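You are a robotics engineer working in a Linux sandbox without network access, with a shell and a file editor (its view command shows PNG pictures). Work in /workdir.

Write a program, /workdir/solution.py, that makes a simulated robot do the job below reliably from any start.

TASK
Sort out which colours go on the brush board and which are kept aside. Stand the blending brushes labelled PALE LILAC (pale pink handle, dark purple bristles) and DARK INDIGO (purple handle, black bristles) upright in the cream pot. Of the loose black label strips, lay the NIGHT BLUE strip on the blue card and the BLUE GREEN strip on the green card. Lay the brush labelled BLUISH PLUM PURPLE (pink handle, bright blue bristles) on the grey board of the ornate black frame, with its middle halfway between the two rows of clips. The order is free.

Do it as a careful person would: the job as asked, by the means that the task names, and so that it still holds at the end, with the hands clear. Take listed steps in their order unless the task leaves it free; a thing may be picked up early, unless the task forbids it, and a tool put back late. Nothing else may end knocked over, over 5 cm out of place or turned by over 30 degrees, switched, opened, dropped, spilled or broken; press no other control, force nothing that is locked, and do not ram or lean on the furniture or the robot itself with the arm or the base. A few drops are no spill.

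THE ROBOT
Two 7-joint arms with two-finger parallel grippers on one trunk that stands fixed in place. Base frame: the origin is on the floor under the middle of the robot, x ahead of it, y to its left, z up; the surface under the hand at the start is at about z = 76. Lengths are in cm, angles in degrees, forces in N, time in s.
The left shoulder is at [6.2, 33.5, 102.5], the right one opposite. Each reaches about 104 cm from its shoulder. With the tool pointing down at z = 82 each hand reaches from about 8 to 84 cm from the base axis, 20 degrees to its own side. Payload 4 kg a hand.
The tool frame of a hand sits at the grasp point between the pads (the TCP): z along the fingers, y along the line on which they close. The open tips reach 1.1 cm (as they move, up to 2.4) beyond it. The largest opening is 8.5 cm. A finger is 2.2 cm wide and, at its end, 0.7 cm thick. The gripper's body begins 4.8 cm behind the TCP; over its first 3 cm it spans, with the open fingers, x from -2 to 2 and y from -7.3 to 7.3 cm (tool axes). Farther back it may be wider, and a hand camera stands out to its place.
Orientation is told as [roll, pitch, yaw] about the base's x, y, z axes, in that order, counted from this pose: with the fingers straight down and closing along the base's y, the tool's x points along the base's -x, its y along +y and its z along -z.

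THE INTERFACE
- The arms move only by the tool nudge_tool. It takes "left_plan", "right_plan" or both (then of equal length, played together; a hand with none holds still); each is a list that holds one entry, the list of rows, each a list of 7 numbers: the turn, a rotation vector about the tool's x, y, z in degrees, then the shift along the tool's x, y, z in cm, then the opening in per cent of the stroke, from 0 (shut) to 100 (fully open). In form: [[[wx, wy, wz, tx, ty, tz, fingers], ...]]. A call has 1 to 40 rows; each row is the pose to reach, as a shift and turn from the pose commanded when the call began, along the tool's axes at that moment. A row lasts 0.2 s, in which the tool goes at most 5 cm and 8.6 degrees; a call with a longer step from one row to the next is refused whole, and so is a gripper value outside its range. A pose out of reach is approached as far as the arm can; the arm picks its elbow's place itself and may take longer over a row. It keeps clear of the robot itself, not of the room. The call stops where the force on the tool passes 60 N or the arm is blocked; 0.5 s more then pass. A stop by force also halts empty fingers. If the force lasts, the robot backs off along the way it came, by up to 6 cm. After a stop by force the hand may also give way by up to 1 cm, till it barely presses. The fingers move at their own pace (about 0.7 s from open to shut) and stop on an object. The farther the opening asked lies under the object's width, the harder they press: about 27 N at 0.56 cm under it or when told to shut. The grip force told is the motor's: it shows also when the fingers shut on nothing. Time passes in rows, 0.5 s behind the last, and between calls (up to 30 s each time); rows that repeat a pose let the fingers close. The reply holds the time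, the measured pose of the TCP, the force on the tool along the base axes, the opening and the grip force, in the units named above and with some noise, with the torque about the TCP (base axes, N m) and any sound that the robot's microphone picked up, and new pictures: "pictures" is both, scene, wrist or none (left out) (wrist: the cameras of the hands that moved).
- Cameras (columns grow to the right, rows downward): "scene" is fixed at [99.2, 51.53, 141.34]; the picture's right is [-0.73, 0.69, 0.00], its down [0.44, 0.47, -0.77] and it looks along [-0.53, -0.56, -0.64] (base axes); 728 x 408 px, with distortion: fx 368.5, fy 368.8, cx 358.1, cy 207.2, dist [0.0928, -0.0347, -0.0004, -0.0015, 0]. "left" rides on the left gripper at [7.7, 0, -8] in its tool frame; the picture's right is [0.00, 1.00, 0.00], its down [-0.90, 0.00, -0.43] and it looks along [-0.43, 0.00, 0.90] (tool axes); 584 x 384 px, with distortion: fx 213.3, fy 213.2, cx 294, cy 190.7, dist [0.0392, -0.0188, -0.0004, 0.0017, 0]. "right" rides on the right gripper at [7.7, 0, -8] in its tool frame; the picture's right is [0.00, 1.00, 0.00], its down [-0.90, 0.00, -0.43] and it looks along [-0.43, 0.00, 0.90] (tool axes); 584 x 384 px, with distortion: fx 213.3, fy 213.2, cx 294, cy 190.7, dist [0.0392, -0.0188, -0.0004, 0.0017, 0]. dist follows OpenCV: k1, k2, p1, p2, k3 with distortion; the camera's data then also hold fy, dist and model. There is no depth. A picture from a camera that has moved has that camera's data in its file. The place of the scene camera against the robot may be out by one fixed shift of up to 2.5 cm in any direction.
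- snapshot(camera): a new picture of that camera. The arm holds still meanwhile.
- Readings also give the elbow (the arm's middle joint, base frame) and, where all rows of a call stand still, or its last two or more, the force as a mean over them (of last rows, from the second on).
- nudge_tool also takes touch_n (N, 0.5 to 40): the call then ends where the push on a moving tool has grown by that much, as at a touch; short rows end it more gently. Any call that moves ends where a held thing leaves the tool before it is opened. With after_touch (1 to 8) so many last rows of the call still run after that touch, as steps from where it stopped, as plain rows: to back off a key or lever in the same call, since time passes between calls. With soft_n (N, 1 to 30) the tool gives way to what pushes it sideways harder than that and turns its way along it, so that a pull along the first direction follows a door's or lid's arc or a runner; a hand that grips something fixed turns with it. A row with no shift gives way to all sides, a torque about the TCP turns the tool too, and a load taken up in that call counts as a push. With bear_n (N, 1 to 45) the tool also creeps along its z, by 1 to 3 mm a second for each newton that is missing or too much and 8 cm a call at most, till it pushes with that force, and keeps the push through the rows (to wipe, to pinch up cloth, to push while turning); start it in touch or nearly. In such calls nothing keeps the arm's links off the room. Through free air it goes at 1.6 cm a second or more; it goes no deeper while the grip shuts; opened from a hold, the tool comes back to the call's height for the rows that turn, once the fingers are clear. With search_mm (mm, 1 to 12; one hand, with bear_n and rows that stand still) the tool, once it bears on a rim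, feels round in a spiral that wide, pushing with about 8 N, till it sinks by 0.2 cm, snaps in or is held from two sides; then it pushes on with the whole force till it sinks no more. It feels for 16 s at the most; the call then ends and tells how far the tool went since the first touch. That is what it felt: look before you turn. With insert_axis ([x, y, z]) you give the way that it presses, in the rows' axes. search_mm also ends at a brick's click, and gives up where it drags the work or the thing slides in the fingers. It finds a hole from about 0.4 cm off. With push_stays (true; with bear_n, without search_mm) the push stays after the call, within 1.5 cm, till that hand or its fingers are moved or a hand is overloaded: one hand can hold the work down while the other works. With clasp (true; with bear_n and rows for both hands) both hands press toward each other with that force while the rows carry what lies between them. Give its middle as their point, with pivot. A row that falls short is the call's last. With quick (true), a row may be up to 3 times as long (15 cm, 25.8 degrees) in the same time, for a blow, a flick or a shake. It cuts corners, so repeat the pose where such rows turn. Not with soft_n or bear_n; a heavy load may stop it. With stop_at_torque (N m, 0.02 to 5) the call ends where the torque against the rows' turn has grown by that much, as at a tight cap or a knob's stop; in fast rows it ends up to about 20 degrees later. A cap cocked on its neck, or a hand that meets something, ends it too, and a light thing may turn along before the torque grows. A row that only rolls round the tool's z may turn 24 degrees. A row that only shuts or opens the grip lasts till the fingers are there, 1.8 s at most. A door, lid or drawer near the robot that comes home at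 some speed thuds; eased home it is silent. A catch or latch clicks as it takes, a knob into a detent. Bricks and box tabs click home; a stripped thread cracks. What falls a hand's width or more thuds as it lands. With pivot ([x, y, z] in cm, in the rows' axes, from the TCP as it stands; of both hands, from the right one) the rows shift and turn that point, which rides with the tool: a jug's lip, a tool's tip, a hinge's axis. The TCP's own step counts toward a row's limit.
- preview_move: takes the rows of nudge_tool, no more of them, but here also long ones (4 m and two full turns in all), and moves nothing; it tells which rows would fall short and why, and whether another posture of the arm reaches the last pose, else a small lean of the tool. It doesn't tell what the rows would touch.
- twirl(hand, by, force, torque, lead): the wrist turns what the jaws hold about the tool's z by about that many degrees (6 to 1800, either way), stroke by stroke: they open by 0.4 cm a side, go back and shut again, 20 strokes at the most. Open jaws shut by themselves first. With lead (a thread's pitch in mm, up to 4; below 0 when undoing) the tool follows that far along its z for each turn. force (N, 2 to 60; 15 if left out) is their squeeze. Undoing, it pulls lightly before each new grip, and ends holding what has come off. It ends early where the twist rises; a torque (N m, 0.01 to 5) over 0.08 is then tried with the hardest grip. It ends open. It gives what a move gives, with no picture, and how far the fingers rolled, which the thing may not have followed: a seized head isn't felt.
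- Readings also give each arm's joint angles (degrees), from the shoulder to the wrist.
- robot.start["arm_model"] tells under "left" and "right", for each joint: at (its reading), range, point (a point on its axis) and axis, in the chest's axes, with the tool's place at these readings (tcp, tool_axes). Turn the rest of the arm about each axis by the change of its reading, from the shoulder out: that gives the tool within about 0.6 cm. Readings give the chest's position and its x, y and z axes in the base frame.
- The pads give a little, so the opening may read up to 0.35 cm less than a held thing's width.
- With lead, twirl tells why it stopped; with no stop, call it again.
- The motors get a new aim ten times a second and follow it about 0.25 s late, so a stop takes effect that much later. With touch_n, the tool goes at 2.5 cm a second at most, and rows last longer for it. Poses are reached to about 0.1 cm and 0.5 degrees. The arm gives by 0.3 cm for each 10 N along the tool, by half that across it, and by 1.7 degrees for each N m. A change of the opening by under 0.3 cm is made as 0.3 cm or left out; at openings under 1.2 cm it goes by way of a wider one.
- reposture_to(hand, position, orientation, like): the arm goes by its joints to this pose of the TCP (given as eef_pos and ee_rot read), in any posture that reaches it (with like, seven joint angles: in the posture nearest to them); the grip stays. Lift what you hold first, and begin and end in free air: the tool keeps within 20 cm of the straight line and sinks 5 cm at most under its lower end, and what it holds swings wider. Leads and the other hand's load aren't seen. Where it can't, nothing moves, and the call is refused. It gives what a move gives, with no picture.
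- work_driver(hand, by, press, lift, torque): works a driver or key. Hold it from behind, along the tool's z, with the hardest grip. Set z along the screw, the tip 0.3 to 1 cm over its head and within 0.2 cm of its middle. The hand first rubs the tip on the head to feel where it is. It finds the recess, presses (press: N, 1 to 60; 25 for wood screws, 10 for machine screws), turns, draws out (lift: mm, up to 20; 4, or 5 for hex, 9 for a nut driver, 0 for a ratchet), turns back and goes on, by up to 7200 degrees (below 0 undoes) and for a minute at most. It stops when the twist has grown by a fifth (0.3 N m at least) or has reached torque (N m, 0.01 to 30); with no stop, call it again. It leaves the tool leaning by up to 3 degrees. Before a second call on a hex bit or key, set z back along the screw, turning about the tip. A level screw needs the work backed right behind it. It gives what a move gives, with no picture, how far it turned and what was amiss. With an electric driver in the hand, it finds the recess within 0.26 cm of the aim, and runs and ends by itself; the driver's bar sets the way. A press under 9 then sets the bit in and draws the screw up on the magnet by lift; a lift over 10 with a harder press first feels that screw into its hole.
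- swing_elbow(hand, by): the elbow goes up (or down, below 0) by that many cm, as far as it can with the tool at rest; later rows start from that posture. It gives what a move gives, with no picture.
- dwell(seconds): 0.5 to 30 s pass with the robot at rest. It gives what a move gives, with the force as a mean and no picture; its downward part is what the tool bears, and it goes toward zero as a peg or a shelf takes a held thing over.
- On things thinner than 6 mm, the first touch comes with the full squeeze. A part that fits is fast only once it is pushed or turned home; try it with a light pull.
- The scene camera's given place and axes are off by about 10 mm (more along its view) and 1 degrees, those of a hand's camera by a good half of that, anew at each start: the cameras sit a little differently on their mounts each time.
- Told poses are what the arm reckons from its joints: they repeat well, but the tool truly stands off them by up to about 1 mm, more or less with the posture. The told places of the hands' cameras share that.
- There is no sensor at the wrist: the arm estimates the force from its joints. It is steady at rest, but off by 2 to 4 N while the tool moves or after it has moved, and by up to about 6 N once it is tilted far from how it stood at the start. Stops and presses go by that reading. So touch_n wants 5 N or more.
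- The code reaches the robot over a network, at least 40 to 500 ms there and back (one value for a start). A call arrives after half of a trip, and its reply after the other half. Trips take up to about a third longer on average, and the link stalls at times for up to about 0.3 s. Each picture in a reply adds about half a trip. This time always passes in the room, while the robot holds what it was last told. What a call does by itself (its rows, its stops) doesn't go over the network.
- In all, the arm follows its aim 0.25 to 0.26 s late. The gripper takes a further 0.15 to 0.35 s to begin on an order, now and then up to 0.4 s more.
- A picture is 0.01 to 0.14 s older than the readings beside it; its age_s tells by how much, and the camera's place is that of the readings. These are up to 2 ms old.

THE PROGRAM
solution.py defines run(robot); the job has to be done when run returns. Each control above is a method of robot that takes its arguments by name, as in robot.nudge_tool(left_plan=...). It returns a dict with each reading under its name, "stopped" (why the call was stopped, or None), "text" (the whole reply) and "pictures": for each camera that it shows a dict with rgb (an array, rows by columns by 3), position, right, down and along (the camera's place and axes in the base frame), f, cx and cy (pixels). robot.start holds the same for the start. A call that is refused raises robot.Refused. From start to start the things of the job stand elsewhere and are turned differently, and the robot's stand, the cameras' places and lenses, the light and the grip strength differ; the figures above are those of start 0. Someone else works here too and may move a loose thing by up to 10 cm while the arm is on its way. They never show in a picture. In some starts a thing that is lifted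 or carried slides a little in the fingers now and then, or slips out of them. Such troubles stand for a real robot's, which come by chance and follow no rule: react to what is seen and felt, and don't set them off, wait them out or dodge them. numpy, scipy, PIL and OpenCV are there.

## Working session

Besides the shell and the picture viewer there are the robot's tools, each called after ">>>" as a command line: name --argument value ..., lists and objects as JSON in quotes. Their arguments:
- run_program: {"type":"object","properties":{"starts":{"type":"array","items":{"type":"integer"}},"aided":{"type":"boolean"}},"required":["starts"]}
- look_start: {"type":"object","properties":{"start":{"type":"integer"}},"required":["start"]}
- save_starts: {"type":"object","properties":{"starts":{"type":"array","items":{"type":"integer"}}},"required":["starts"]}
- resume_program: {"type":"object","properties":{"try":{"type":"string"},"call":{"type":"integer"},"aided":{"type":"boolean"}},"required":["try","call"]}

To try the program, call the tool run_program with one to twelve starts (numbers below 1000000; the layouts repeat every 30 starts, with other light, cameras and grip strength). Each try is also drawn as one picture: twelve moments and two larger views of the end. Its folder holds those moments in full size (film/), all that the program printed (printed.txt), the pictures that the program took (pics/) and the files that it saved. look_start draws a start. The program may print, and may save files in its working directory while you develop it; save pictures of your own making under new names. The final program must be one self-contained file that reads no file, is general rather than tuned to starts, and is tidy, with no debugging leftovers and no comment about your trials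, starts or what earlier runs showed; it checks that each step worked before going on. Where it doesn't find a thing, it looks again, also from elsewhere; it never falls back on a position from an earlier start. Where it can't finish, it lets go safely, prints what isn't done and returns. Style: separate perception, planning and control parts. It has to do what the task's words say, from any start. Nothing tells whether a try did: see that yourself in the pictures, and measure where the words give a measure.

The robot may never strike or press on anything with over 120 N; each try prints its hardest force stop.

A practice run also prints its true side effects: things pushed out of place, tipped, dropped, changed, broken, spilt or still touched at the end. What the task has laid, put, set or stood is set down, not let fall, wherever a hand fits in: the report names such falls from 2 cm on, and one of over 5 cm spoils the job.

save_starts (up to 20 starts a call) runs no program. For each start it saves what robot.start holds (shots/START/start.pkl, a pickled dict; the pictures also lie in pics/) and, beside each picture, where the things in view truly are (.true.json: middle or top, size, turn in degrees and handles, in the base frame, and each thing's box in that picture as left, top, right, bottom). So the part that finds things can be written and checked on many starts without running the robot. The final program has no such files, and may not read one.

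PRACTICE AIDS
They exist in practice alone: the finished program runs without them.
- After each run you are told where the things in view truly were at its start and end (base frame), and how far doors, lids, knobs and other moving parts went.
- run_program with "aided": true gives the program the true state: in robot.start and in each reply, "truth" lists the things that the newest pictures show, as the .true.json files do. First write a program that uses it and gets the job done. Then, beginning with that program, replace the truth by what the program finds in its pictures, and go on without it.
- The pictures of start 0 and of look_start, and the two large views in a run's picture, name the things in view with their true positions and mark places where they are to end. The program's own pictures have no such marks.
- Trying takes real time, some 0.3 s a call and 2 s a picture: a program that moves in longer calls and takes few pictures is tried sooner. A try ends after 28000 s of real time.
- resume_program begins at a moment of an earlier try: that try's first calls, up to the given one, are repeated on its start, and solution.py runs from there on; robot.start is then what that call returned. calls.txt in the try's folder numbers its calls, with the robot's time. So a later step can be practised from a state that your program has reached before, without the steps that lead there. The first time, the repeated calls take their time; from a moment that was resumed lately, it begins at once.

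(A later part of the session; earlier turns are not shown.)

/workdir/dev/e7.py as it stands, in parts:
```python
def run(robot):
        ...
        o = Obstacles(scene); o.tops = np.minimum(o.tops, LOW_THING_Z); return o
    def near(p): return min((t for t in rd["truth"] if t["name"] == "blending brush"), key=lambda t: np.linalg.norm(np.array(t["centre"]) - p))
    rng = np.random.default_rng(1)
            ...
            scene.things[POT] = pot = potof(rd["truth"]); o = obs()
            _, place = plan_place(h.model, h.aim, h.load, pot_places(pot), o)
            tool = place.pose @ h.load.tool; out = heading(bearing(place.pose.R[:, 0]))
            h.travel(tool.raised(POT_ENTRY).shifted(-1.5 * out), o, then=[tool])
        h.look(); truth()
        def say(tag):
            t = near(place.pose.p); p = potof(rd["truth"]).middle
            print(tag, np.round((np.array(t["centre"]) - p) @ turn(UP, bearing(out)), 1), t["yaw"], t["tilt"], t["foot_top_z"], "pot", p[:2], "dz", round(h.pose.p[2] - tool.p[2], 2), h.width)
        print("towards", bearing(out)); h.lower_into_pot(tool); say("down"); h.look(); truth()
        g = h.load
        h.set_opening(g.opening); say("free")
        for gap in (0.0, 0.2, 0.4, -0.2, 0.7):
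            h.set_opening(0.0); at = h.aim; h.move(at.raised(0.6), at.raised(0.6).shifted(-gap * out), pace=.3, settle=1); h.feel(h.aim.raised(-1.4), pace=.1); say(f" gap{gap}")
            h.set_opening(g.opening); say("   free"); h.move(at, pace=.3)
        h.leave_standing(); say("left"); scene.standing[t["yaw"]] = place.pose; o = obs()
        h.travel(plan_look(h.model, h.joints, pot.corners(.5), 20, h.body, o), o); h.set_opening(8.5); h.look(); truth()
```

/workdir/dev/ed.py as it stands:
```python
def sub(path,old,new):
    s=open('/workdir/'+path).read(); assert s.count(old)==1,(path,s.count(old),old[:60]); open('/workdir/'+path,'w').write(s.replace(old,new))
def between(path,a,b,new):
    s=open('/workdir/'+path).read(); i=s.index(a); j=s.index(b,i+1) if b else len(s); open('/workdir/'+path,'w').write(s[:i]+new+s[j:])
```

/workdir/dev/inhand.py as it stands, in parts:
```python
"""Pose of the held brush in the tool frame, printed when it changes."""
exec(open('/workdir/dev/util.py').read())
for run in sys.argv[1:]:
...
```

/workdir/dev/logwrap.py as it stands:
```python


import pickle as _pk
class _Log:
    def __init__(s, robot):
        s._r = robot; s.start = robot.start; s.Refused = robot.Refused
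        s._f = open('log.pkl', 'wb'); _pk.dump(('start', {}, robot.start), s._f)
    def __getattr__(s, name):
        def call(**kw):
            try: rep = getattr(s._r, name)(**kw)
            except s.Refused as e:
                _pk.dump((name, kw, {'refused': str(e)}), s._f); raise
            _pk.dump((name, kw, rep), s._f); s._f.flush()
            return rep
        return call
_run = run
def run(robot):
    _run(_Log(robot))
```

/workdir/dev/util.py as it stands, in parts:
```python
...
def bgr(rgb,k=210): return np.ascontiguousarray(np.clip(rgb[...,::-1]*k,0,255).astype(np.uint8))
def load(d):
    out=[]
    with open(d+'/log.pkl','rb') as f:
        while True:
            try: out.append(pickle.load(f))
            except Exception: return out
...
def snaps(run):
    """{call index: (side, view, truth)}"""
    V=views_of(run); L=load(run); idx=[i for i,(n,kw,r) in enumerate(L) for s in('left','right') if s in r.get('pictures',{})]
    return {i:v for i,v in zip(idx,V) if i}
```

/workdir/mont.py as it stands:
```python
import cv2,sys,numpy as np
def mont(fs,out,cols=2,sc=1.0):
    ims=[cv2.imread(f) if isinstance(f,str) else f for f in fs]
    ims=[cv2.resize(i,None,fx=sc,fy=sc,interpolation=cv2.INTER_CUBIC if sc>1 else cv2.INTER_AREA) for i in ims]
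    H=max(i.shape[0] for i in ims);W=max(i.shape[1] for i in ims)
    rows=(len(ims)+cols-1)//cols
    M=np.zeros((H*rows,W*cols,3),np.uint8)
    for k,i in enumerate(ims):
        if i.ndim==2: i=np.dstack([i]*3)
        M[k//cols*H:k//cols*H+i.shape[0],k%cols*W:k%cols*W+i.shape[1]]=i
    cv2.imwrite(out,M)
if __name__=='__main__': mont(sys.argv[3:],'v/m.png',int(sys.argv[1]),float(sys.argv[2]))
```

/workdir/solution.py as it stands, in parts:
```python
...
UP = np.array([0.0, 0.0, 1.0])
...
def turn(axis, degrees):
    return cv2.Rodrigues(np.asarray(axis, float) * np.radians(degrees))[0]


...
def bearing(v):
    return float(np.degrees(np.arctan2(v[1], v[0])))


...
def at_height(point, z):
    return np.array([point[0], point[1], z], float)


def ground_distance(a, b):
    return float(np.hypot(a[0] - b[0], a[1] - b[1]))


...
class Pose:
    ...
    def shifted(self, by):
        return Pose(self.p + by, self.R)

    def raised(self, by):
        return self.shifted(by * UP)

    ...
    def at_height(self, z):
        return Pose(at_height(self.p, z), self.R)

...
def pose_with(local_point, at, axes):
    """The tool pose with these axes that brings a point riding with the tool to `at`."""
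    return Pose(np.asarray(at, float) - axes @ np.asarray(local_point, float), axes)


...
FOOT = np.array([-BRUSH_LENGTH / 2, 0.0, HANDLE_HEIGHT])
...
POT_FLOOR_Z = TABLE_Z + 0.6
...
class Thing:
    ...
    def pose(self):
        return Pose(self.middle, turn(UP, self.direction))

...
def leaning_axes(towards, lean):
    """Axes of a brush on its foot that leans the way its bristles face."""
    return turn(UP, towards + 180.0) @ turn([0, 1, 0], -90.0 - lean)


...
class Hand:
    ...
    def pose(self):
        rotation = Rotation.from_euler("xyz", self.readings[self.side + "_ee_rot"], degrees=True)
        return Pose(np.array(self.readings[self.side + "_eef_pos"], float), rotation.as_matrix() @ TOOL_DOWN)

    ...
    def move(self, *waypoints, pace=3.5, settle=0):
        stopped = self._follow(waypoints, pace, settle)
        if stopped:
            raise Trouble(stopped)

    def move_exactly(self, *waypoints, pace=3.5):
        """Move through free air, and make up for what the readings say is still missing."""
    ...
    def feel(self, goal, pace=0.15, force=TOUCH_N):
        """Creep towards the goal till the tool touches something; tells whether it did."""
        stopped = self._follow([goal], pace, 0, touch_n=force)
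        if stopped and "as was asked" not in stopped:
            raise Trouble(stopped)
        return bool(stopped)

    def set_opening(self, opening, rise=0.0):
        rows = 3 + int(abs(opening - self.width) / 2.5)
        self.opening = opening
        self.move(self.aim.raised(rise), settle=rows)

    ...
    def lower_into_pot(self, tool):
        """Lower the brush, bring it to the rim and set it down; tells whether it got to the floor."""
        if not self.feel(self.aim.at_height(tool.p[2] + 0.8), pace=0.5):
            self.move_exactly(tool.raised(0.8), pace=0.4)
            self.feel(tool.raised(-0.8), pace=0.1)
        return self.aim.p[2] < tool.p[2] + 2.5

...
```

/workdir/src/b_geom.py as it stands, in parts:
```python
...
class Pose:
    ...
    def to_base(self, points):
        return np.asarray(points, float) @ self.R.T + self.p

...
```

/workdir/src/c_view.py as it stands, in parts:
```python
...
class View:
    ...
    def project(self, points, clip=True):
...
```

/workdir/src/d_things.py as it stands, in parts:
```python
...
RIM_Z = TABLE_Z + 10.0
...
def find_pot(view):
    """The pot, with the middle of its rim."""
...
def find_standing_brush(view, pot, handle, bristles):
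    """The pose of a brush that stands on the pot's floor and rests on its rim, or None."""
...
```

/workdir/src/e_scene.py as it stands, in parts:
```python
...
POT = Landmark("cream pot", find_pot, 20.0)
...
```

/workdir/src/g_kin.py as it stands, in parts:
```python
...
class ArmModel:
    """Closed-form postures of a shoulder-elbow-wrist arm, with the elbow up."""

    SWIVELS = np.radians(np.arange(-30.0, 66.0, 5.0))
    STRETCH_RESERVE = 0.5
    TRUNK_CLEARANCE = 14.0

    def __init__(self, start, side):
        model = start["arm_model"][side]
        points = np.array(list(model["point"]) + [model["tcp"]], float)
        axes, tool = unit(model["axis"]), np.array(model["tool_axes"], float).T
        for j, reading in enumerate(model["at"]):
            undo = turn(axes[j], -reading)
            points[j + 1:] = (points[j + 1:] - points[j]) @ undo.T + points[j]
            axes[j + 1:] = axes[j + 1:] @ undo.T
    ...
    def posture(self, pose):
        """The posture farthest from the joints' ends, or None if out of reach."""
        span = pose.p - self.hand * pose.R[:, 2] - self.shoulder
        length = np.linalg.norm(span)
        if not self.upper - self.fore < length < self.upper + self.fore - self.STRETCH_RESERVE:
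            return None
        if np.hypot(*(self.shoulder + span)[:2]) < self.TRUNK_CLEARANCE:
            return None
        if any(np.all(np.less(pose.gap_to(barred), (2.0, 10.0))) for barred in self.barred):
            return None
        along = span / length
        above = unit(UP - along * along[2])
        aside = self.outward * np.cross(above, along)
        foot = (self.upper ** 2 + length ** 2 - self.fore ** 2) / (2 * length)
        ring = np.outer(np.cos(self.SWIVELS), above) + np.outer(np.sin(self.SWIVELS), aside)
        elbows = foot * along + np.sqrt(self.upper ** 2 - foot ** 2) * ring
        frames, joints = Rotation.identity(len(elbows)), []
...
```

View /workdir/v/m.png

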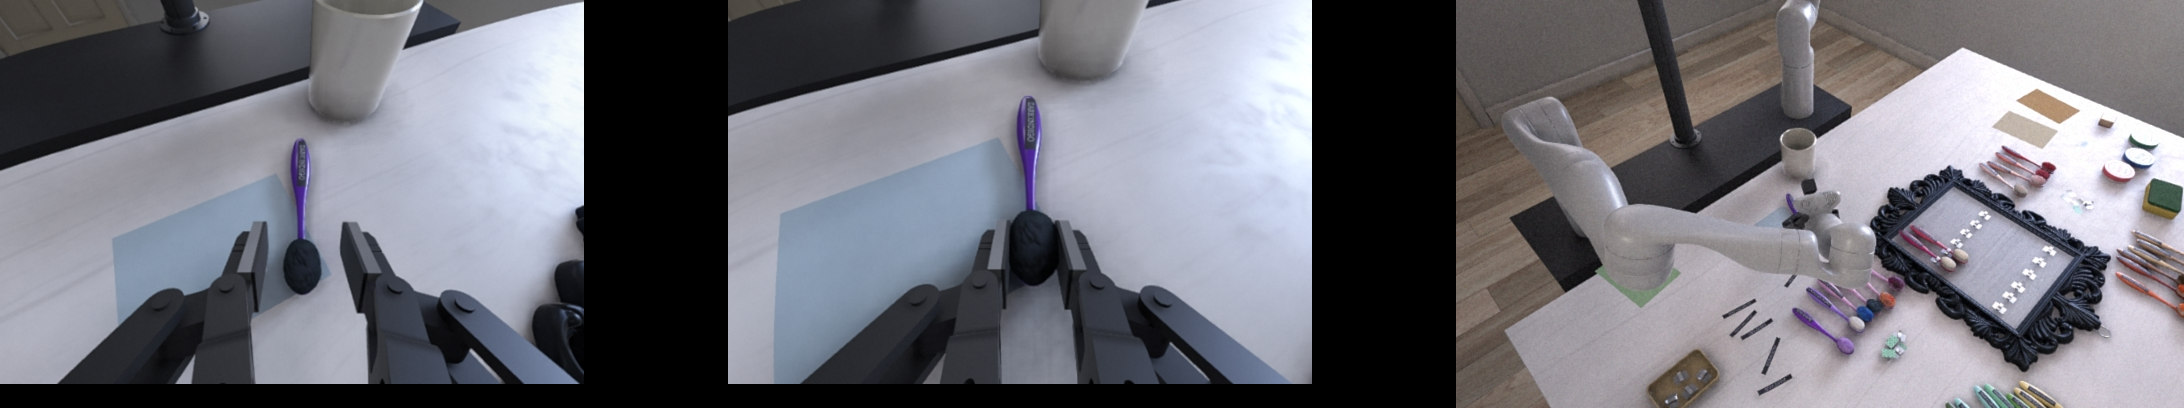

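```bash
cd /workdir && python3 - <<'E'
exec(open('dev/util.py').read())
L=load('runs/015_start20')
for i in (33,34,36,37,38,39):
    r=L[i][2]; print(i,r.get('time'),r.get('right_finger_force'),r.get('right_gripper_width'),[(t['centre'],t['tilt'],t['yaw']) for t in r['truth'] if t['name']=='blending brush' and t['centre'][0]<50], [l for l in r['text'].split('\n') if 'sound' in l or 'hear' in l])
exec(open('dev/ed.py').read())
sub('src/g_kin.py','''        if np.hypot(*(self.shoulder + span)[:2]) < self.TRUNK_CLEARANCE:
            return None
''','''        wrist, other_shoulder = self.shoulder + span, self.shoulder * [1, -1, 1]
        if np.hypot(*wrist[:2]) < self.TRUNK_CLEARANCE or ground_distance(wrist, other_shoulder) < self.ARM_CLEARANCE:
            return None
''')
sub('src/g_kin.py','''    TRUNK_CLEARANCE = 14.0
''','''    TRUNK_CLEARANCE = 16.0
    ARM_CLEARANCE = 24.0
''')
E
cat src/[a-m]*.py dev/e7.py dev/logwrap.py > solution.py
```

```text
33 62.8 0.1 3.99 [([38.0, 2.1, 77.2], 0, -26.0)] []
34 65.3 26.2 2.56 [([38.0, 2.1, 77.2], 1, -26.0)] []
36 67.7 0.1 2.56 [([38.9, 1.6, 77.7], 9, -26.0)] []
37 None None None [([39.0, 1.4, 77.2], 1, -26.0)] []
38 None None None [([39.0, 1.4, 77.2], 0, -26.0)] []
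39 69.6 19.9 0.0 [([39.0, 1.4, 77.2], 0, -26.0)] []
```

>>> run_program --starts '[25]' --aided true

```text
start 25: the program ran to its end; ended at 301 s after 167 calls; force stops 0; side effects: none; picture: runs/016_start25/film.png
truly, at the start (base frame, cm): blending brush middle [62.5, -2.9, 77.2], turned 9.0 degrees; brush pot middle [36.0, 5.2, 81.0], turned 126.0 degrees; blending brush middle [62.2, -17.9, 77.2], turned 4.0 degrees; label strip middle [65.8, -33.6, 76.1], its own corners [[66.3, -30.3, 76.3], [64.5, -36.6, 76.3], [65.3, -36.9, 76.3], [67.1, -30.6, 76.3]], 100% lying open; blank card middle [36.0, -7.0, 76.0], turned -90.0 degrees; label strip middle [61.2, -30.6, 76.1], its own corners [[59.1, -27.5, 76.1], [62.5, -34.1, 76.1], [63.3, -33.7, 76.1], [59.9, -27.1, 76.1]], 100% lying open; blank card middle [27.8, -26.1, 76.0], turned 50.0 degrees; blending brush middle [62.6, -12.3, 77.2], turned 1.0 degrees; board middle top [79.5, 19.0, 76.9], turned -90.0 degrees; label strip middle [49.2, -28.7, 76.0], its own corners [[49.5, -25.0, 76.1], [48.0, -32.2, 76.1], [48.9, -32.4, 76.1], [50.4, -25.2, 76.1]], 100% lying open; label strip middle [51.0, -15.0, 76.0], its own corners [[49.7, -11.5, 76.1], [51.5, -18.7, 76.1], [52.3, -18.5, 76.1], [50.5, -11.3, 76.1]], 100% lying open; label strip middle [52.4, -30.2, 76.1], its own corners [[51.5, -26.8, 76.2], [52.4, -33.7, 76.2], [53.3, -33.6, 76.2], [52.4, -26.7, 76.2]], 100% lying open; label strip middle [55.2, -29.1, 76.1], its own corners [[55.3, -25.6, 76.2], [54.2, -32.5, 76.3], [55.1, -32.6, 76.3], [56.2, -25.7, 76.2]], 100% lying open; loose clip tongue middle [55.7, -41.7, 77.1], turned to -0.0 degrees (shut 0.0, open 28.0); loose clip tongue middle [53.0, -44.8, 77.1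], turned to -0.0 degrees (shut 0.0, open 28.0); adhesive clip middle [55.7, -41.8, 76.5], turned -78.0 degrees
truly, at the end (base frame, cm): blending brush middle [37.6, 3.6, 83.0], turned -75.0 degrees; brush pot middle [36.0, 5.1, 81.0], turned 125.0 degrees; blending brush middle [35.7, 7.8, 82.8], turned 52.0 degrees; label strip middle [65.8, -33.6, 76.1], its own corners [[66.3, -30.3, 76.3], [64.5, -36.6, 76.3], [65.3, -36.9, 76.3], [67.1, -30.6, 76.3]], 100% lying open; blank card middle [36.0, -7.0, 76.0], turned -90.0 degrees; label strip middle [61.2, -30.6, 76.1], its own corners [[59.1, -27.5, 76.1], [62.5, -34.1, 76.1], [63.3, -33.7, 76.1], [59.9, -27.1, 76.1]], 100% lying open; blank card middle [27.8, -26.1, 76.0], turned 50.0 degrees; blending brush middle [62.6, -12.3, 77.2], turned 1.0 degrees; board middle top [79.5, 19.0, 76.9], turned -90.0 degrees; label strip middle [51.0, -15.0, 76.0], its own corners [[49.7, -11.5, 76.1], [51.5, -18.7, 76.1], [52.3, -18.5, 76.1], [50.5, -11.3, 76.1]], 100% lying open; blending brush middle [63.7, -6.0, 77.2], turned -5.0 degrees; blending brush middle [62.8, -9.4, 77.2], turned -1.0 degrees; blank card middle [60.0, 66.5, 76.0], turned -86.0 degrees; blending brush middle [67.2, 9.6, 78.1], turned -1.0 degrees; label strip middle [49.2, -28.7, 76.0], its own corners [[49.5, -25.0, 76.1], [48.0, -32.2, 76.1], [48.9, -32.4, 76.1], [50.4, -25.2, 76.1]], 100% lying open
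truly, parts that move: loose clip tongue turns from 0 (shut) to 28 (open) degrees: -0 at the start, -0 to -0 on the way, -0 at the end; loose clip tongue turns from 0 (shut) to 28 (open) degrees: -0 at the start, -0 to -0 on the way, -0 at the end; loose clip tongue turns from 0 (shut) to 28 (open) degrees: -0 at the start, -0 to -0 on the way, -0 at the end; third lower clip tongue turns from 0 (shut) to 28 (open) degrees: -0 at the start, -0 to -0 on the way, -0 at the end; fourth lower clip tongue turns from 0 (shut) to 28 (open) degrees: -0 at the start, -0 to -0 on the way, -0 at the end; fifth lower clip tongue turns from 0 (shut) to 28 (open) degrees: -0 at the start, -0 to -0 on the way, -0 at the end; sixth lower clip tongue turns from 0 (shut) to 28 (open) degrees: -0 at the start, -0 to -0 on the way, -0 at the end
width 2.55 left 32.21380133768519 {'name': 'blending brush', 'centre': [46.0, 14.0, 81.2], 'size': [14.9, 2.6, 2.4], 'yaw': 94.0, 'tilt': 0, 'foot_top_z': [80.0, 82.4]}
towards 70.00000000000001
down [ 4.  -0.1 -2.1] 72.0 99 [76.3, 91.4] pot [36.   5.2] dz 0.0 2.55
free [ 2.4  0.1 -3.3] 72.0 122 [75.7, 89.7] pot [36.   5.2] dz 0.0 3.96
 gap0.0 [ 2.3  0.  -3.3] 69.0 122 [75.7, 89.7] pot [36.   5.2] dz -0.02 2.23
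   free [ 2.3  0.  -3.3] 69.0 122 [75.7, 89.7] pot [36.   5.2] dz -0.02 4.0
 gap0.2 [ 2.2 -0.1 -3.3] 70.0 122 [75.7, 89.7] pot [36.   5.2] dz -0.04 2.23
   free [ 2.2 -0.1 -3.3] 71.0 122 [75.7, 89.7] pot [36.   5.2] dz -0.03 4.0
 gap0.4 [ 2.1 -0.2 -3.2] 71.0 122 [75.8, 89.8] pot [36.   5.1] dz 0.22 2.16
   free [ 2.2 -0.3 -3.3] 71.0 122 [75.7, 89.7] pot [35.9  5.1] dz 0.25 4.0
 gap-0.2 [ 2.4 -0.2 -3.3] 72.0 122 [75.7, 89.7] pot [35.9  5.1] dz 0.05 2.16
   free [ 2.4 -0.2 -3.3] 72.0 122 [75.7, 89.7] pot [35.9  5.1] dz 0.05 4.0
 gap0.7 [ 1.7 -0.1 -2.8] 70.0 122 [76.2, 90.2] pot [35.9  5.1] dz 0.46 2.21
   free [ 2.2 -0.2 -3.3] 73.0 122 [75.6, 89.7] pot [35.9  5.1] dz 0.46 3.96
left [ 2.2 -0.2 -3.3] 73.0 122 [75.6, 89.7] pot [35.9  5.1] dz 3.65 3.96
width 2.48 right 31.16668452058012 {'name': 'blending brush', 'centre': [37.9, 26.0, 81.2], 'size': [14.9, 2.5, 2.4], 'yaw': -51.0, 'tilt': 0, 'foot_top_z': [80.0, 82.4]}
towards -60.00000000000006
down [ 3.8 -0.  -2.1] -60.0 100 [76.3, 91.4] pot [35.9  5.1] dz -0.01 2.48
free [ 3.9  0.  -2.2] -59.0 102 [76.3, 91.3] pot [35.9  5.1] dz -0.01 4.0
 gap0.0 [ 3.9  0.  -2.2] -60.0 102 [76.3, 91.3] pot [35.9  5.1] dz -0.03 2.48
   free [ 4.  -0.  -2.2] -60.0 102 [76.3, 91.3] pot [35.9  5.1] dz -0.03 4.0
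 gap0.2 [ 3.7  0.  -2.2] -60.0 102 [76.3, 91.3] pot [35.9  5.1] dz -0.01 2.48
   free [ 3.9  0.2 -2.3] -59.0 104 [76.2, 91.2] pot [35.9  5.1] dz -0.01 4.0
 gap0.4 [ 3.5  0.1 -2.3] -61.0 104 [76.2, 91.2] pot [35.9  5.1] dz -0.03 2.48
   free [ 3.7  0.  -2.4] -61.0 107 [76.1, 91.1] pot [35.9  5.1] dz -0.03 4.0
 gap-0.2 [ 3.7  0.  -2.4] -62.0 107 [76.1, 91.1] pot [35.9  5.1] dz -0.01 2.48
   free [ 2.5  0.9 -3.3] -78.0 121 [75.6, 89.8] pot [36.   5.1] dz 0.03 4.0
 gap0.7 [ 1.7  0.7 -2.8] -73.0 121 [76.1, 90.2] pot [36.   5.1] dz 0.58 2.16
   free [ 2.1  0.6 -3. ] -75.0 117 [75.7, 90.3] pot [36.   5.1] dz 0.58 4.05
left [ 2.1  0.6 -3. ] -75.0 117 [75.7, 90.3] pot [36.   5.1] dz 3.5 4.05
```

```bash
cd /workdir && python3 - <<'E'
s=open('dev/e7.py').read()
i=s.index('        print("towards"')
s=s[:i]+'''        g = h.load; towards = bearing(out); h.lower_into_pot(tool); res = {}
        def brush_pose():
            t = near(place.pose.p); R = turn(UP, t["yaw"] + 180) @ turn([0, 1, 0], -t["tilt"])
            return Pose(np.array(t["centre"]) - R @ [0, 0, 1.2], R), t["tilt"] - 90
        for rep, lean, unload, two in itertools.product(range(3), (4.5, 9), (0, 0.15), (0, 1)):
            r = 3.6 - 9.4 * np.tan(np.radians(lean))
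            tool = pose_with(FOOT, at_height(potof(rd["truth"]).middle, POT_FLOOR_Z) + r * out, leaning_axes(towards, lean)) @ g.tool
            h.move(h.aim.raised(1.5), pace=.5); h.move_exactly(tool.raised(0.8).shifted(-.5 * out), tool.raised(.8), pace=.5)
            h.feel(tool.raised(-.8), pace=.1); w = h.width
            if unload: h.move(h.aim.raised(unload), settle=1)
            a = brush_pose()[1]
            if two: h.set_opening(w + 0.12)
            b = brush_pose()[1]
            h.set_opening(g.opening); robot.dwell(seconds=2); h.move(h.aim)
            P, c = brush_pose(); res.setdefault((lean, unload, two), []).append((a, b, c))
            h.move_exactly(P @ g.tool, pace=.5); h.set_opening(0.0)
            if h.width < 2: print("lost", h.width); break
        for k, v in res.items(): print(k, v)
        return
'''
open('dev/e8.py','w').write(s)
E
cat src/[a-m]*.py dev/e8.py dev/logwrap.py > solution.py
```

```text
(no output)
```

>>> run_program --starts '[25,0]' --aided true

```text
start 25: the program ran to its end; ended at 485 s after 268 calls; force stops 0; side effects: brush indigo is still touched; picture: runs/017_start25/film.png
truly, at the start (base frame, cm): blending brush middle [62.5, -2.9, 77.2], turned 9.0 degrees; brush pot middle [36.0, 5.2, 81.0], turned 126.0 degrees; blending brush middle [62.2, -17.9, 77.2], turned 4.0 degrees; label strip middle [65.8, -33.6, 76.1], its own corners [[66.3, -30.3, 76.3], [64.5, -36.6, 76.3], [65.3, -36.9, 76.3], [67.1, -30.6, 76.3]], 100% lying open; blank card middle [36.0, -7.0, 76.0], turned -90.0 degrees; label strip middle [61.2, -30.6, 76.1], its own corners [[59.1, -27.5, 76.1], [62.5, -34.1, 76.1], [63.3, -33.7, 76.1], [59.9, -27.1, 76.1]], 100% lying open; blank card middle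 [27.8, -26.1, 76.0], turned 50.0 degrees; blending brush middle [62.6, -12.3, 77.2], turned 1.0 degrees; board middle top [79.5, 19.0, 76.9], turned -90.0 degrees; label strip middle [49.2, -28.7, 76.0], its own corners [[49.5, -25.0, 76.1], [48.0, -32.2, 76.1], [48.9, -32.4, 76.1], [50.4, -25.2, 76.1]], 100% lying open; label strip middle [51.0, -15.0, 76.0], its own corners [[49.7, -11.5, 76.1], [51.5, -18.7, 76.1], [52.3, -18.5, 76.1], [50.5, -11.3, 76.1]], 100% lying open; label strip middle [52.4, -30.2, 76.1], its own corners [[51.5, -26.8, 76.2], [52.4, -33.7, 76.2], [53.3, -33.6, 76.2], [52.4, -26.7, 76.2]], 100% lying open; label strip middle [55.2, -29.1, 76.1], its own corners [[55.3, -25.6, 76.2], [54.2, -32.5, 76.3], [55.1, -32.6, 76.3], [56.2, -25.7, 76.2]], 100% lying open; loose clip tongue middle [55.7, -41.7, 77.1], turned to -0.0 degrees (shut 0.0, open 28.0); loose clip tongue middle [53.0, -44.8, 77.1], turned to -0.0 degrees (shut 0.0, open 28.0); adhesive clip middle [55.7, -41.8, 76.5], turned -78.0 degrees
truly, at the end (base frame, cm): blending brush middle [62.5, -2.9, 77.2], turned 9.0 degrees; brush pot middle [36.0, 5.2, 81.0], turned 126.0 degrees; blending brush middle [37.3, 9.1, 83.9], turned 75.0 degrees; label strip middle [65.8, -33.6, 76.1], its own corners [[66.3, -30.3, 76.3], [64.5, -36.6, 76.3], [65.3, -36.9, 76.3], [67.1, -30.6, 76.3]], 100% lying open; blank card middle [36.0, -7.0, 76.0], turned -90.0 degrees; label strip middle [61.2, -30.6, 76.1], its own corners [[59.1, -27.5, 76.1], [62.5, -34.1, 76.1], [63.3, -33.7, 76.1], [59.9, -27.1, 76.1]], 100% lying open; blank card middle [27.8, -26.1, 76.0], turned 50.0 degrees; blending brush middle [62.6, -12.3, 77.2], turned 1.0 degrees; board middle top [79.5, 19.0, 76.9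], turned -90.0 degrees; label strip middle [51.0, -15.0, 76.0], its own corners [[49.7, -11.5, 76.1], [51.5, -18.7, 76.1], [52.3, -18.5, 76.1], [50.5, -11.3, 76.1]], 100% lying open; blending brush middle [67.2, 9.6, 78.1], turned -1.0 degrees; blending brush middle [67.9, 13.1, 78.1], turned 2.0 degrees; blending brush middle [63.7, -6.0, 77.2], turned -5.0 degrees; blending brush middle [62.8, -9.4, 77.2], turned -1.0 degrees; blending brush middle [62.9, -15.3, 77.2], turned 5.0 degrees; ornate picture frame middle [76.1, 19.0, 76.9], turned -90.0 degrees
truly, parts that move: loose clip tongue turns from 0 (shut) to 28 (open) degrees: -0 at the start, -0 to -0 on the way, -0 at the end; loose clip tongue turns from 0 (shut) to 28 (open) degrees: -0 at the start, -0 to -0 on the way, -0 at the end; loose clip tongue turns from 0 (shut) to 28 (open) degrees: -0 at the start, -0 to -0 on the way, -0 at the end; third lower clip tongue turns from 0 (shut) to 28 (open) degrees: -0 at the start, -0 to -0 on the way, -0 at the end; fourth lower clip tongue turns from 0 (shut) to 28 (open) degrees: -0 at the start, -0 to -0 on the way, -0 at the end; fifth lower clip tongue turns from 0 (shut) to 28 (open) degrees: -0 at the start, -0 to -0 on the way, -0 at the end; sixth lower clip tongue turns from 0 (shut) to 28 (open) degrees: -0 at the start, -0 to -0 on the way, -0 at the end
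width 2.55 left 32.21380133768519 {'name': 'blending brush', 'centre': [46.0, 14.0, 81.2], 'size': [14.9, 2.6, 2.4], 'yaw': 94.0, 'tilt': 0, 'foot_top_z': [80.1, 82.4]}
(4.5, 0, 0) [(4, 4, 4), (4, 4, 5), (5, 5, 5)]
(4.5, 0, 1) [(5, 6, 6), (5, 6, 6), (4, 6, 6)]
(4.5, 0.15, 0) [(4, 4, 5), (5, 5, 5), (4, 4, 5)]
(4.5, 0.15, 1) [(5, 5, 5), (4, 6, 6), (4, 5, 5)]
(9, 0, 0) [(9, 9, 10), (9, 9, 10), (8, 8, 32)]
(9, 0, 1) [(8, 10, 10), (9, 9, 9), (9, 10, 10)]
(9, 0.15, 0) [(9, 9, 8), (9, 9, 9), (10, 10, 10)]
(9, 0.15, 1) [(10, 10, 10), (9, 9, 9), (9, 9, 9)]

start 0: the program ran to its end; ended at 460 s after 264 calls; force stops 0; side effects: brush indigo is still touched; picture: runs/017_start0/film.png
truly, at the start (base frame, cm): blending brush middle [62.5, -2.9, 77.2], turned 9.0 degrees; brush pot middle [40.9, 18.0, 81.0], turned 133.0 degrees; blending brush middle [62.2, -17.9, 77.2], turned 4.0 degrees; label strip middle [65.8, -33.6, 76.1], its own corners [[66.3, -30.3, 76.3], [64.5, -36.6, 76.3], [65.3, -36.9, 76.3], [67.1, -30.6, 76.3]], 100% lying open; blank card middle [33.1, -11.1, 76.0], turned 151.0 degrees; label strip middle [61.2, -30.6, 76.1], its own corners [[59.1, -27.5, 76.1], [62.5, -34.2, 76.1], [63.3, -33.7, 76.1], [59.9, -27.1, 76.1]], 100% lying open; blank card middle [35.5, -30.5, 76.0], turned -109.0 degrees; blending brush middle [62.6, -12.3, 77.2], turned 1.0 degrees; board middle top [79.5, 19.0, 76.9], turned -90.0 degrees; label strip middle [49.2, -28.7, 76.0], its own corners [[49.5, -25.0, 76.1], [48.0, -32.2, 76.1], [48.9, -32.4, 76.1], [50.4, -25.2, 76.1]], 100% lying open; label strip middle [52.4, -30.2, 76.1], its own corners [[51.5, -26.8, 76.2], [52.4, -33.7, 76.2], [53.3, -33.6, 76.2], [52.4, -26.7, 76.2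]], 100% lying open; label strip middle [51.0, -15.0, 76.0], its own corners [[49.7, -11.5, 76.1], [51.5, -18.8, 76.1], [52.3, -18.5, 76.1], [50.5, -11.3, 76.1]], 100% lying open; blending brush middle [67.2, 9.5, 78.1], turned -1.0 degrees; label strip middle [55.2, -29.1, 76.1], its own corners [[55.3, -25.6, 76.2], [54.2, -32.5, 76.3], [55.1, -32.6, 76.3], [56.2, -25.7, 76.2]], 100% lying open; blending brush middle [67.9, 13.0, 78.1], turned 2.0 degrees; sixth lower clip tongue middle [70.4, 9.3, 77.6], turned to -0.0 degrees (shut 0.0, open 28.0)
truly, at the end (base frame, cm): blending brush middle [62.5, -2.9, 77.2], turned 9.0 degrees; brush pot middle [40.7, 17.9, 81.0], turned 134.0 degrees; blending brush middle [37.6, 15.4, 83.9], turned -144.0 degrees; label strip middle [65.8, -33.6, 76.1], its own corners [[66.3, -30.3, 76.3], [64.5, -36.6, 76.3], [65.3, -36.9, 76.3], [67.1, -30.6, 76.3]], 100% lying open; blank card middle [33.1, -11.1, 76.0], turned 151.0 degrees; label strip middle [61.2, -30.6, 76.1], its own corners [[59.1, -27.5, 76.1], [62.5, -34.2, 76.1], [63.3, -33.7, 76.1], [59.9, -27.1, 76.1]], 100% lying open; blank card middle [35.5, -30.5, 76.0], turned -109.0 degrees; blending brush middle [62.6, -12.3, 77.2], turned 1.0 degrees; board middle top [79.5, 19.0, 76.9], turned -90.0 degrees; blending brush middle [67.2, 9.5, 78.1], turned -1.0 degrees; label strip middle [51.0, -15.0, 76.0], its own corners [[49.7, -11.5, 76.1], [51.5, -18.8, 76.1], [52.3, -18.5, 76.1], [50.5, -11.3, 76.1]], 100% lying open; blending brush middle [67.9, 13.0, 78.1], turned 2.0 degrees; fifth lower clip tongue middle [70.7, 12.9, 77.6], turned to -0.0 degrees (shut 0.0, open 28.0); fourth lower clip tongue middle [70.6, 16.6, 77.6], turned to -0.0 degrees (shut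 0.0, open 28.0); sixth lower clip tongue middle [70.4, 9.3, 77.6], turned to -0.0 degrees (shut 0.0, open 28.0); third lower clip tongue middle [70.5, 20.5, 77.6], turned to -0.0 degrees (shut 0.0, open 28.0)
truly, parts that move: sixth lower clip tongue turns from 0 (shut) to 28 (open) degrees: -0 at the start, -0 to -0 on the way, -0 at the end; loose clip tongue turns from 0 (shut) to 28 (open) degrees: -0 at the start, -0 to -0 on the way, -0 at the end; loose clip tongue turns from 0 (shut) to 28 (open) degrees: -0 at the start, -0 to -0 on the way, -0 at the end; loose clip tongue turns from 0 (shut) to 28 (open) degrees: -0 at the start, -0 to -0 on the way, -0 at the end; fourth lower clip tongue turns from 0 (shut) to 28 (open) degrees: -0 at the start, -0 to -0 on the way, -0 at the end; fifth lower clip tongue turns from 0 (shut) to 28 (open) degrees: -0 at the start, -0 to -0 on the way, -0 at the end; third lower clip tongue turns from 0 (shut) to 28 (open) degrees: -0 at the start, -0 to -0 on the way, -0 at the end
width 2.57 right 34.68193325506977 {'name': 'blending brush', 'centre': [37.9, 2.1, 81.2], 'size': [14.9, 2.6, 2.4], 'yaw': -26.0, 'tilt': 0, 'foot_top_z': [80.0, 82.4]}
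(4.5, 0, 0) [(5, 5, 6), (5, 5, 5), (4, 4, 5)]
(4.5, 0, 1) [(5, 5, 5), (5, 5, 5), (4, 5, 5)]
(4.5, 0.15, 0) [(4, 4, 4), (4, 4, 5), (4, 4, 4)]
(4.5, 0.15, 1) [(4, 4, 4), (4, 4, 4), (4, 4, 4)]
(9, 0, 0) [(9, 9, 10), (9, 9, 9), (9, 9, 9)]
(9, 0, 1) [(9, 10, 10), (9, 9, 9), (9, 9, 9)]
(9, 0.15, 0) [(9, 9, 9), (9, 9, 32), (9, 9, 9)]
(9, 0.15, 1) [(9, 9, 9), (9, 9, 9), (9, 8, 8)]
```

```bash
cd /workdir && cat > dev/ev_pot.py <<'E'
exec(open('/workdir/dev/util.py').read())
ims=[]
BR=[i for i in STEPS if STEPS[i] is POT]
for run in sys.argv[1:]:
    last=None
    for i,(s,v,T) in snaps(run).items():
        P=[t for t in T if t['name']=='brush pot']
        if not P: continue
        p=at_height(P[0]['centre'],RIM_Z); d=v.camera.p-p
        if not(14<d[2]<28 and np.hypot(*d[:2])<9): continue
        B=[t for t in T if t['name']=='blending brush' and t['centre'][2]>81 and t['centre'][2]<85 and ground_distance(t['centre'],p)<5]
        key=(len(B),round(v.opening),s,round(p[0]))
        if key==last: continue
        last=key
        pot=find_pot(v)
        if not pot: print(run,i,'NO POT'); continue
        F=[find_standing_brush(v,pot,b.handle,b.bristles) for b in BR]
        print(run[-9:],i,'err',np.round(pot.middle-p,2)[:2],round(pot.score,2),'true',[t['centre'] for t in B],'found',[None if f is None else np.round(f.to_base([0,0,1.2]),1).tolist() for f in F])
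        u,w=v.project(p).astype(int); im=np.pad(bgr(v.rgb),[(90,90),(90,90),(0,0)])[w:w+180,u:u+180].copy(); cv2.putText(im,str(i),(2,14),0,.5,(0,0,255)); ims.append(im)
mont(ims,'v/m.png',7,1.5)
E
python3 dev/ev_pot.py runs/013_start0 runs/014_start{20,8,25} runs/016_start25 2>&1 | tail -30
```

```text
Traceback (most recent call last):
  File "/workdir/dev/ev_pot.py", line 20, in <module>
    mont(ims,'v/m.png',7,1.5)
    ~~~~^^^^^^^^^^^^^^^^^^^^^
  File "/workdir/mont.py", line 5, in mont
    H=max(i.shape[0] for i in ims);W=max(i.shape[1] for i in ims)
ValueError: max() iterable argument is empty
```

View /workdir/v/m.png

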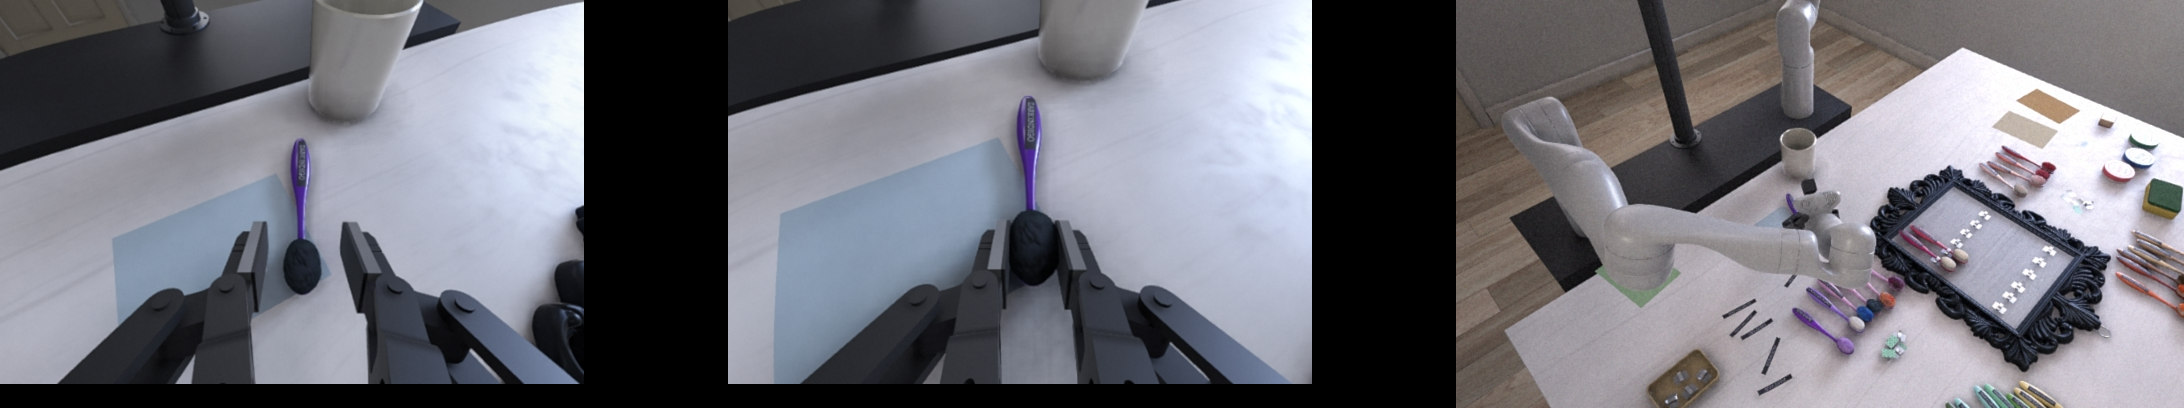

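```bash
cd /workdir; tail -8 dev/util.py; python3 - <<'E'
exec(open('/workdir/dev/util.py').read())
S=snaps('runs/013_start0')
for i in (248,261,264):
    s,v,T=S[i]; print(i,s,v.camera.p,v.told.p,[t['centre'] for t in T if t['name']=='brush pot'])
E
```

```text
    else:
        M={s:fit_mount([View(p,t,w,I) for k,p,t,w,_ in raw if k==s][1:6]) for s in('left','right')}
        pickle.dump({s:(m.p,m.R) for s,m in M.items()},open(f,'wb'))
    return [(s,View(p,t,w,M[s]),T) for s,p,t,w,T in raw],L[0][2].get('truth',[])
def snaps(run):
    """{call index: (side, view, truth)}"""
    V=views_of(run); L=load(run); idx=[i for i,(n,kw,r) in enumerate(L) for s in('left','right') if s in r.get('pictures',{})]
    return {i:v for i,v in zip(idx,V) if i}Traceback (most recent call last):
  File "<stdin>", line 4, in <module>
KeyError: 248
```

```bash
cd /workdir && ls -la runs/013_start0 runs/014_start8 runs/016_start25 runs/017_start0| head -50; df -h . | tail -1; du -sh runs; python3 - <<'E'
exec(open('/workdir/dev/util.py').read())
L=load('runs/013_start0'); print(len(L)); print([ (i,list(r.get('pictures',{}))) for i,(n,k,r) in enumerate(L) if n=='snapshot'][-8:])
print(list(snaps('runs/013_start0')))
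E
```

```text
runs/013_start0:
total 43288
drwxr-xr-x  4 agent agent     4096 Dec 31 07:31 .
drwxr-xr-x 28 agent agent     4096 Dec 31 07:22 ..
-rw-r--r--  1 agent agent     6418 Jan  1  1970 calls.txt
drwxr-xr-x  2 agent agent     4096 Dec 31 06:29 film
-rw-r--r--  1 agent agent  1591776 Jan  1  1970 film.png
-rw-r--r--  1 agent agent 42618021 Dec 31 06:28 log.pkl
-rw-r--r--  1 agent agent      457 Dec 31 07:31 mounts.pkl
drwxr-xr-x  2 agent agent     4096 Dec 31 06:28 pics
-rw-r--r--  1 agent agent      181 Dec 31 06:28 printed.txt
-rw-r--r--  1 agent agent    79043 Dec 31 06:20 solution.py

runs/014_start8:
total 45980
drwxr-xr-x  4 agent agent     4096 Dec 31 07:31 .
drwxr-xr-x 28 agent agent     4096 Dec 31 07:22 ..
-rw-r--r--  1 agent agent     6881 Jan  1  1970 calls.txt
drwxr-xr-x  2 agent agent     4096 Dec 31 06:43 film
-rw-r--r--  1 agent agent  1570122 Jan  1  1970 film.png
-rw-r--r--  1 agent agent 45391033 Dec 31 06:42 log.pkl
-rw-r--r--  1 agent agent      457 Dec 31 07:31 mounts.pkl
drwxr-xr-x  2 agent agent     4096 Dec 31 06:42 pics
-rw-r--r--  1 agent agent      472 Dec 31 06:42 printed.txt
-rw-r--r--  1 agent agent    79427 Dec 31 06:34 solution.py

runs/016_start25:
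total 22528
drwxr-xr-x  4 agent agent     4096 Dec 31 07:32 .
drwxr-xr-x 28 agent agent     4096 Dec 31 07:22 ..
-rw-r--r--  1 agent agent     3666 Jan  1  1970 calls.txt
drwxr-xr-x  2 agent agent     4096 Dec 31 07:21 film
-rw-r--r--  1 agent agent  1573022 Jan  1  1970 film.png
-rw-r--r--  1 agent agent 21390853 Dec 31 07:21 log.pkl
-rw-r--r--  1 agent agent      457 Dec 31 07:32 mounts.pkl
drwxr-xr-x  2 agent agent     4096 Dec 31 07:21 pics
-rw-r--r--  1 agent agent     2366 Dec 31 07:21 printed.txt
-rw-r--r--  1 agent agent    69531 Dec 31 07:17 solution.py

runs/017_start0:
total 10968
drwxr-xr-x  4 agent agent    4096 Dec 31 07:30 .
drwxr-xr-x 28 agent agent    4096 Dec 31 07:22 ..
-rw-r--r--  1 agent agent    5785 Jan  1  1970 calls.txt
drwxr-xr-x  2 agent agent    4096 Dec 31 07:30 film
-rw-r--r--  1 agent agent 1482493 Jan  1  1970 film.png
-rw-r--r--  1 agent agent 9644923 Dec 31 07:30 log.pkl
drwxr-xr-x  2 agent agent    4096 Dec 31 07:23 pics
-rw-r--r--  1 agent agent     546 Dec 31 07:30 printed.txt
-rw-r--r--  1 agent agent   70134 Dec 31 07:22 solution.py
/dev/vda        252G  2.4G   79G   3% /
886M	runs
286
[(248, ['left']), (254, ['left']), (261, ['left']), (264, ['left']), (267, ['left']), (276, ['right']), (279, ['right']), (283, ['right'])]
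[]
```

```bash
cd /workdir && sed -i 's/V=views_of(run); L=load/V=views_of(run)[0]; L=load/' dev/util.py && cp runs/014_start25/mounts.pkl runs/016_start25/ && python3 dev/ev_pot.py runs/013_start0 runs/014_start{20,8,25} runs/016_start25 2>&1 | tail -30
```

```text
13_start0 197 err [-0.04 -0.01] 0.31 true [] found [None, None]
13_start0 214 err [-0.19  0.36] 0.24 true [[43.3, 17.3, 83.9]] found [[42.6, 17.0, 82.3], None]
13_start0 248 err [-0.19  0.21] 0.23 true [[43.3, 17.3, 83.9]] found [[44.1, 16.5, 83.5], None]
13_start0 261 err [-0.06  0.39] 0.16 true [[40.9, 19.0, 83.1], [43.3, 17.3, 83.9]] found [[42.8, 17.2, 82.4], [41.0, 19.9, 82.0]]
4_start20 180 err [-0.07  0.14] 0.34 true [] found [None, None]
4_start20 198 err [0.05 0.17] 0.23 true [[29.8, 12.9, 84.0]] found [[29.3, 12.6, 82.4], None]
4_start20 237 err [0.08 0.1 ] 0.31 true [[29.8, 12.9, 84.0]] found [[31.2, 13.8, 83.9], None]
4_start20 250 err [0.09 0.14] 0.22 true [[26.3, 15.2, 82.9], [29.8, 12.9, 84.0]] found [[28.7, 12.8, 82.1], [27.2, 17.9, 84.0]]
14_start8 235 err [0.14 0.1 ] 0.28 true [] found [None, None]
14_start8 279 err [-0.16  0.21] 0.2 true [[41.0, 13.9, 84.0]] found [[42.4, 15.0, 83.9], [42.0, 14.0, 83.9]]
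4_start25 201 err [0.02 0.03] 0.31 true [] found [None, None]
4_start25 214 err [ 0.   -0.01] 0.22 true [[35.8, 5.5, 82.9]] found [[34.6, 5.8, 82.0], None]
4_start25 249 err [-0.11  0.1 ] 0.21 true [[35.8, 5.5, 82.9]] found [[32.1, 6.0, 83.6], None]
4_start25 265 err [-0.18  0.27] 0.17 true [[35.8, 3.9, 83.1], [35.8, 5.6, 82.9]] found [[34.4, 6.2, 82.0], [35.1, 3.0, 82.6]]
4_start25 299 err [-0.02  0.03] 0.18 true [[35.8, 3.9, 83.1], [35.8, 5.6, 82.9]] found [[34.6, 6.0, 82.0], [35.0, 1.7, 83.4]]
6_start25 84 err [-0.   -0.01] 0.27 true [[36.8, 7.1, 82.7]] found [[37.1, 8.6, 83.4], None]
6_start25 166 err [-0.07 -0.04] 0.27 true [[37.6, 3.6, 83.0], [35.7, 7.8, 82.8]] found [[36.4, 8.5, 83.2], [38.7, 1.6, 84.0]]
```

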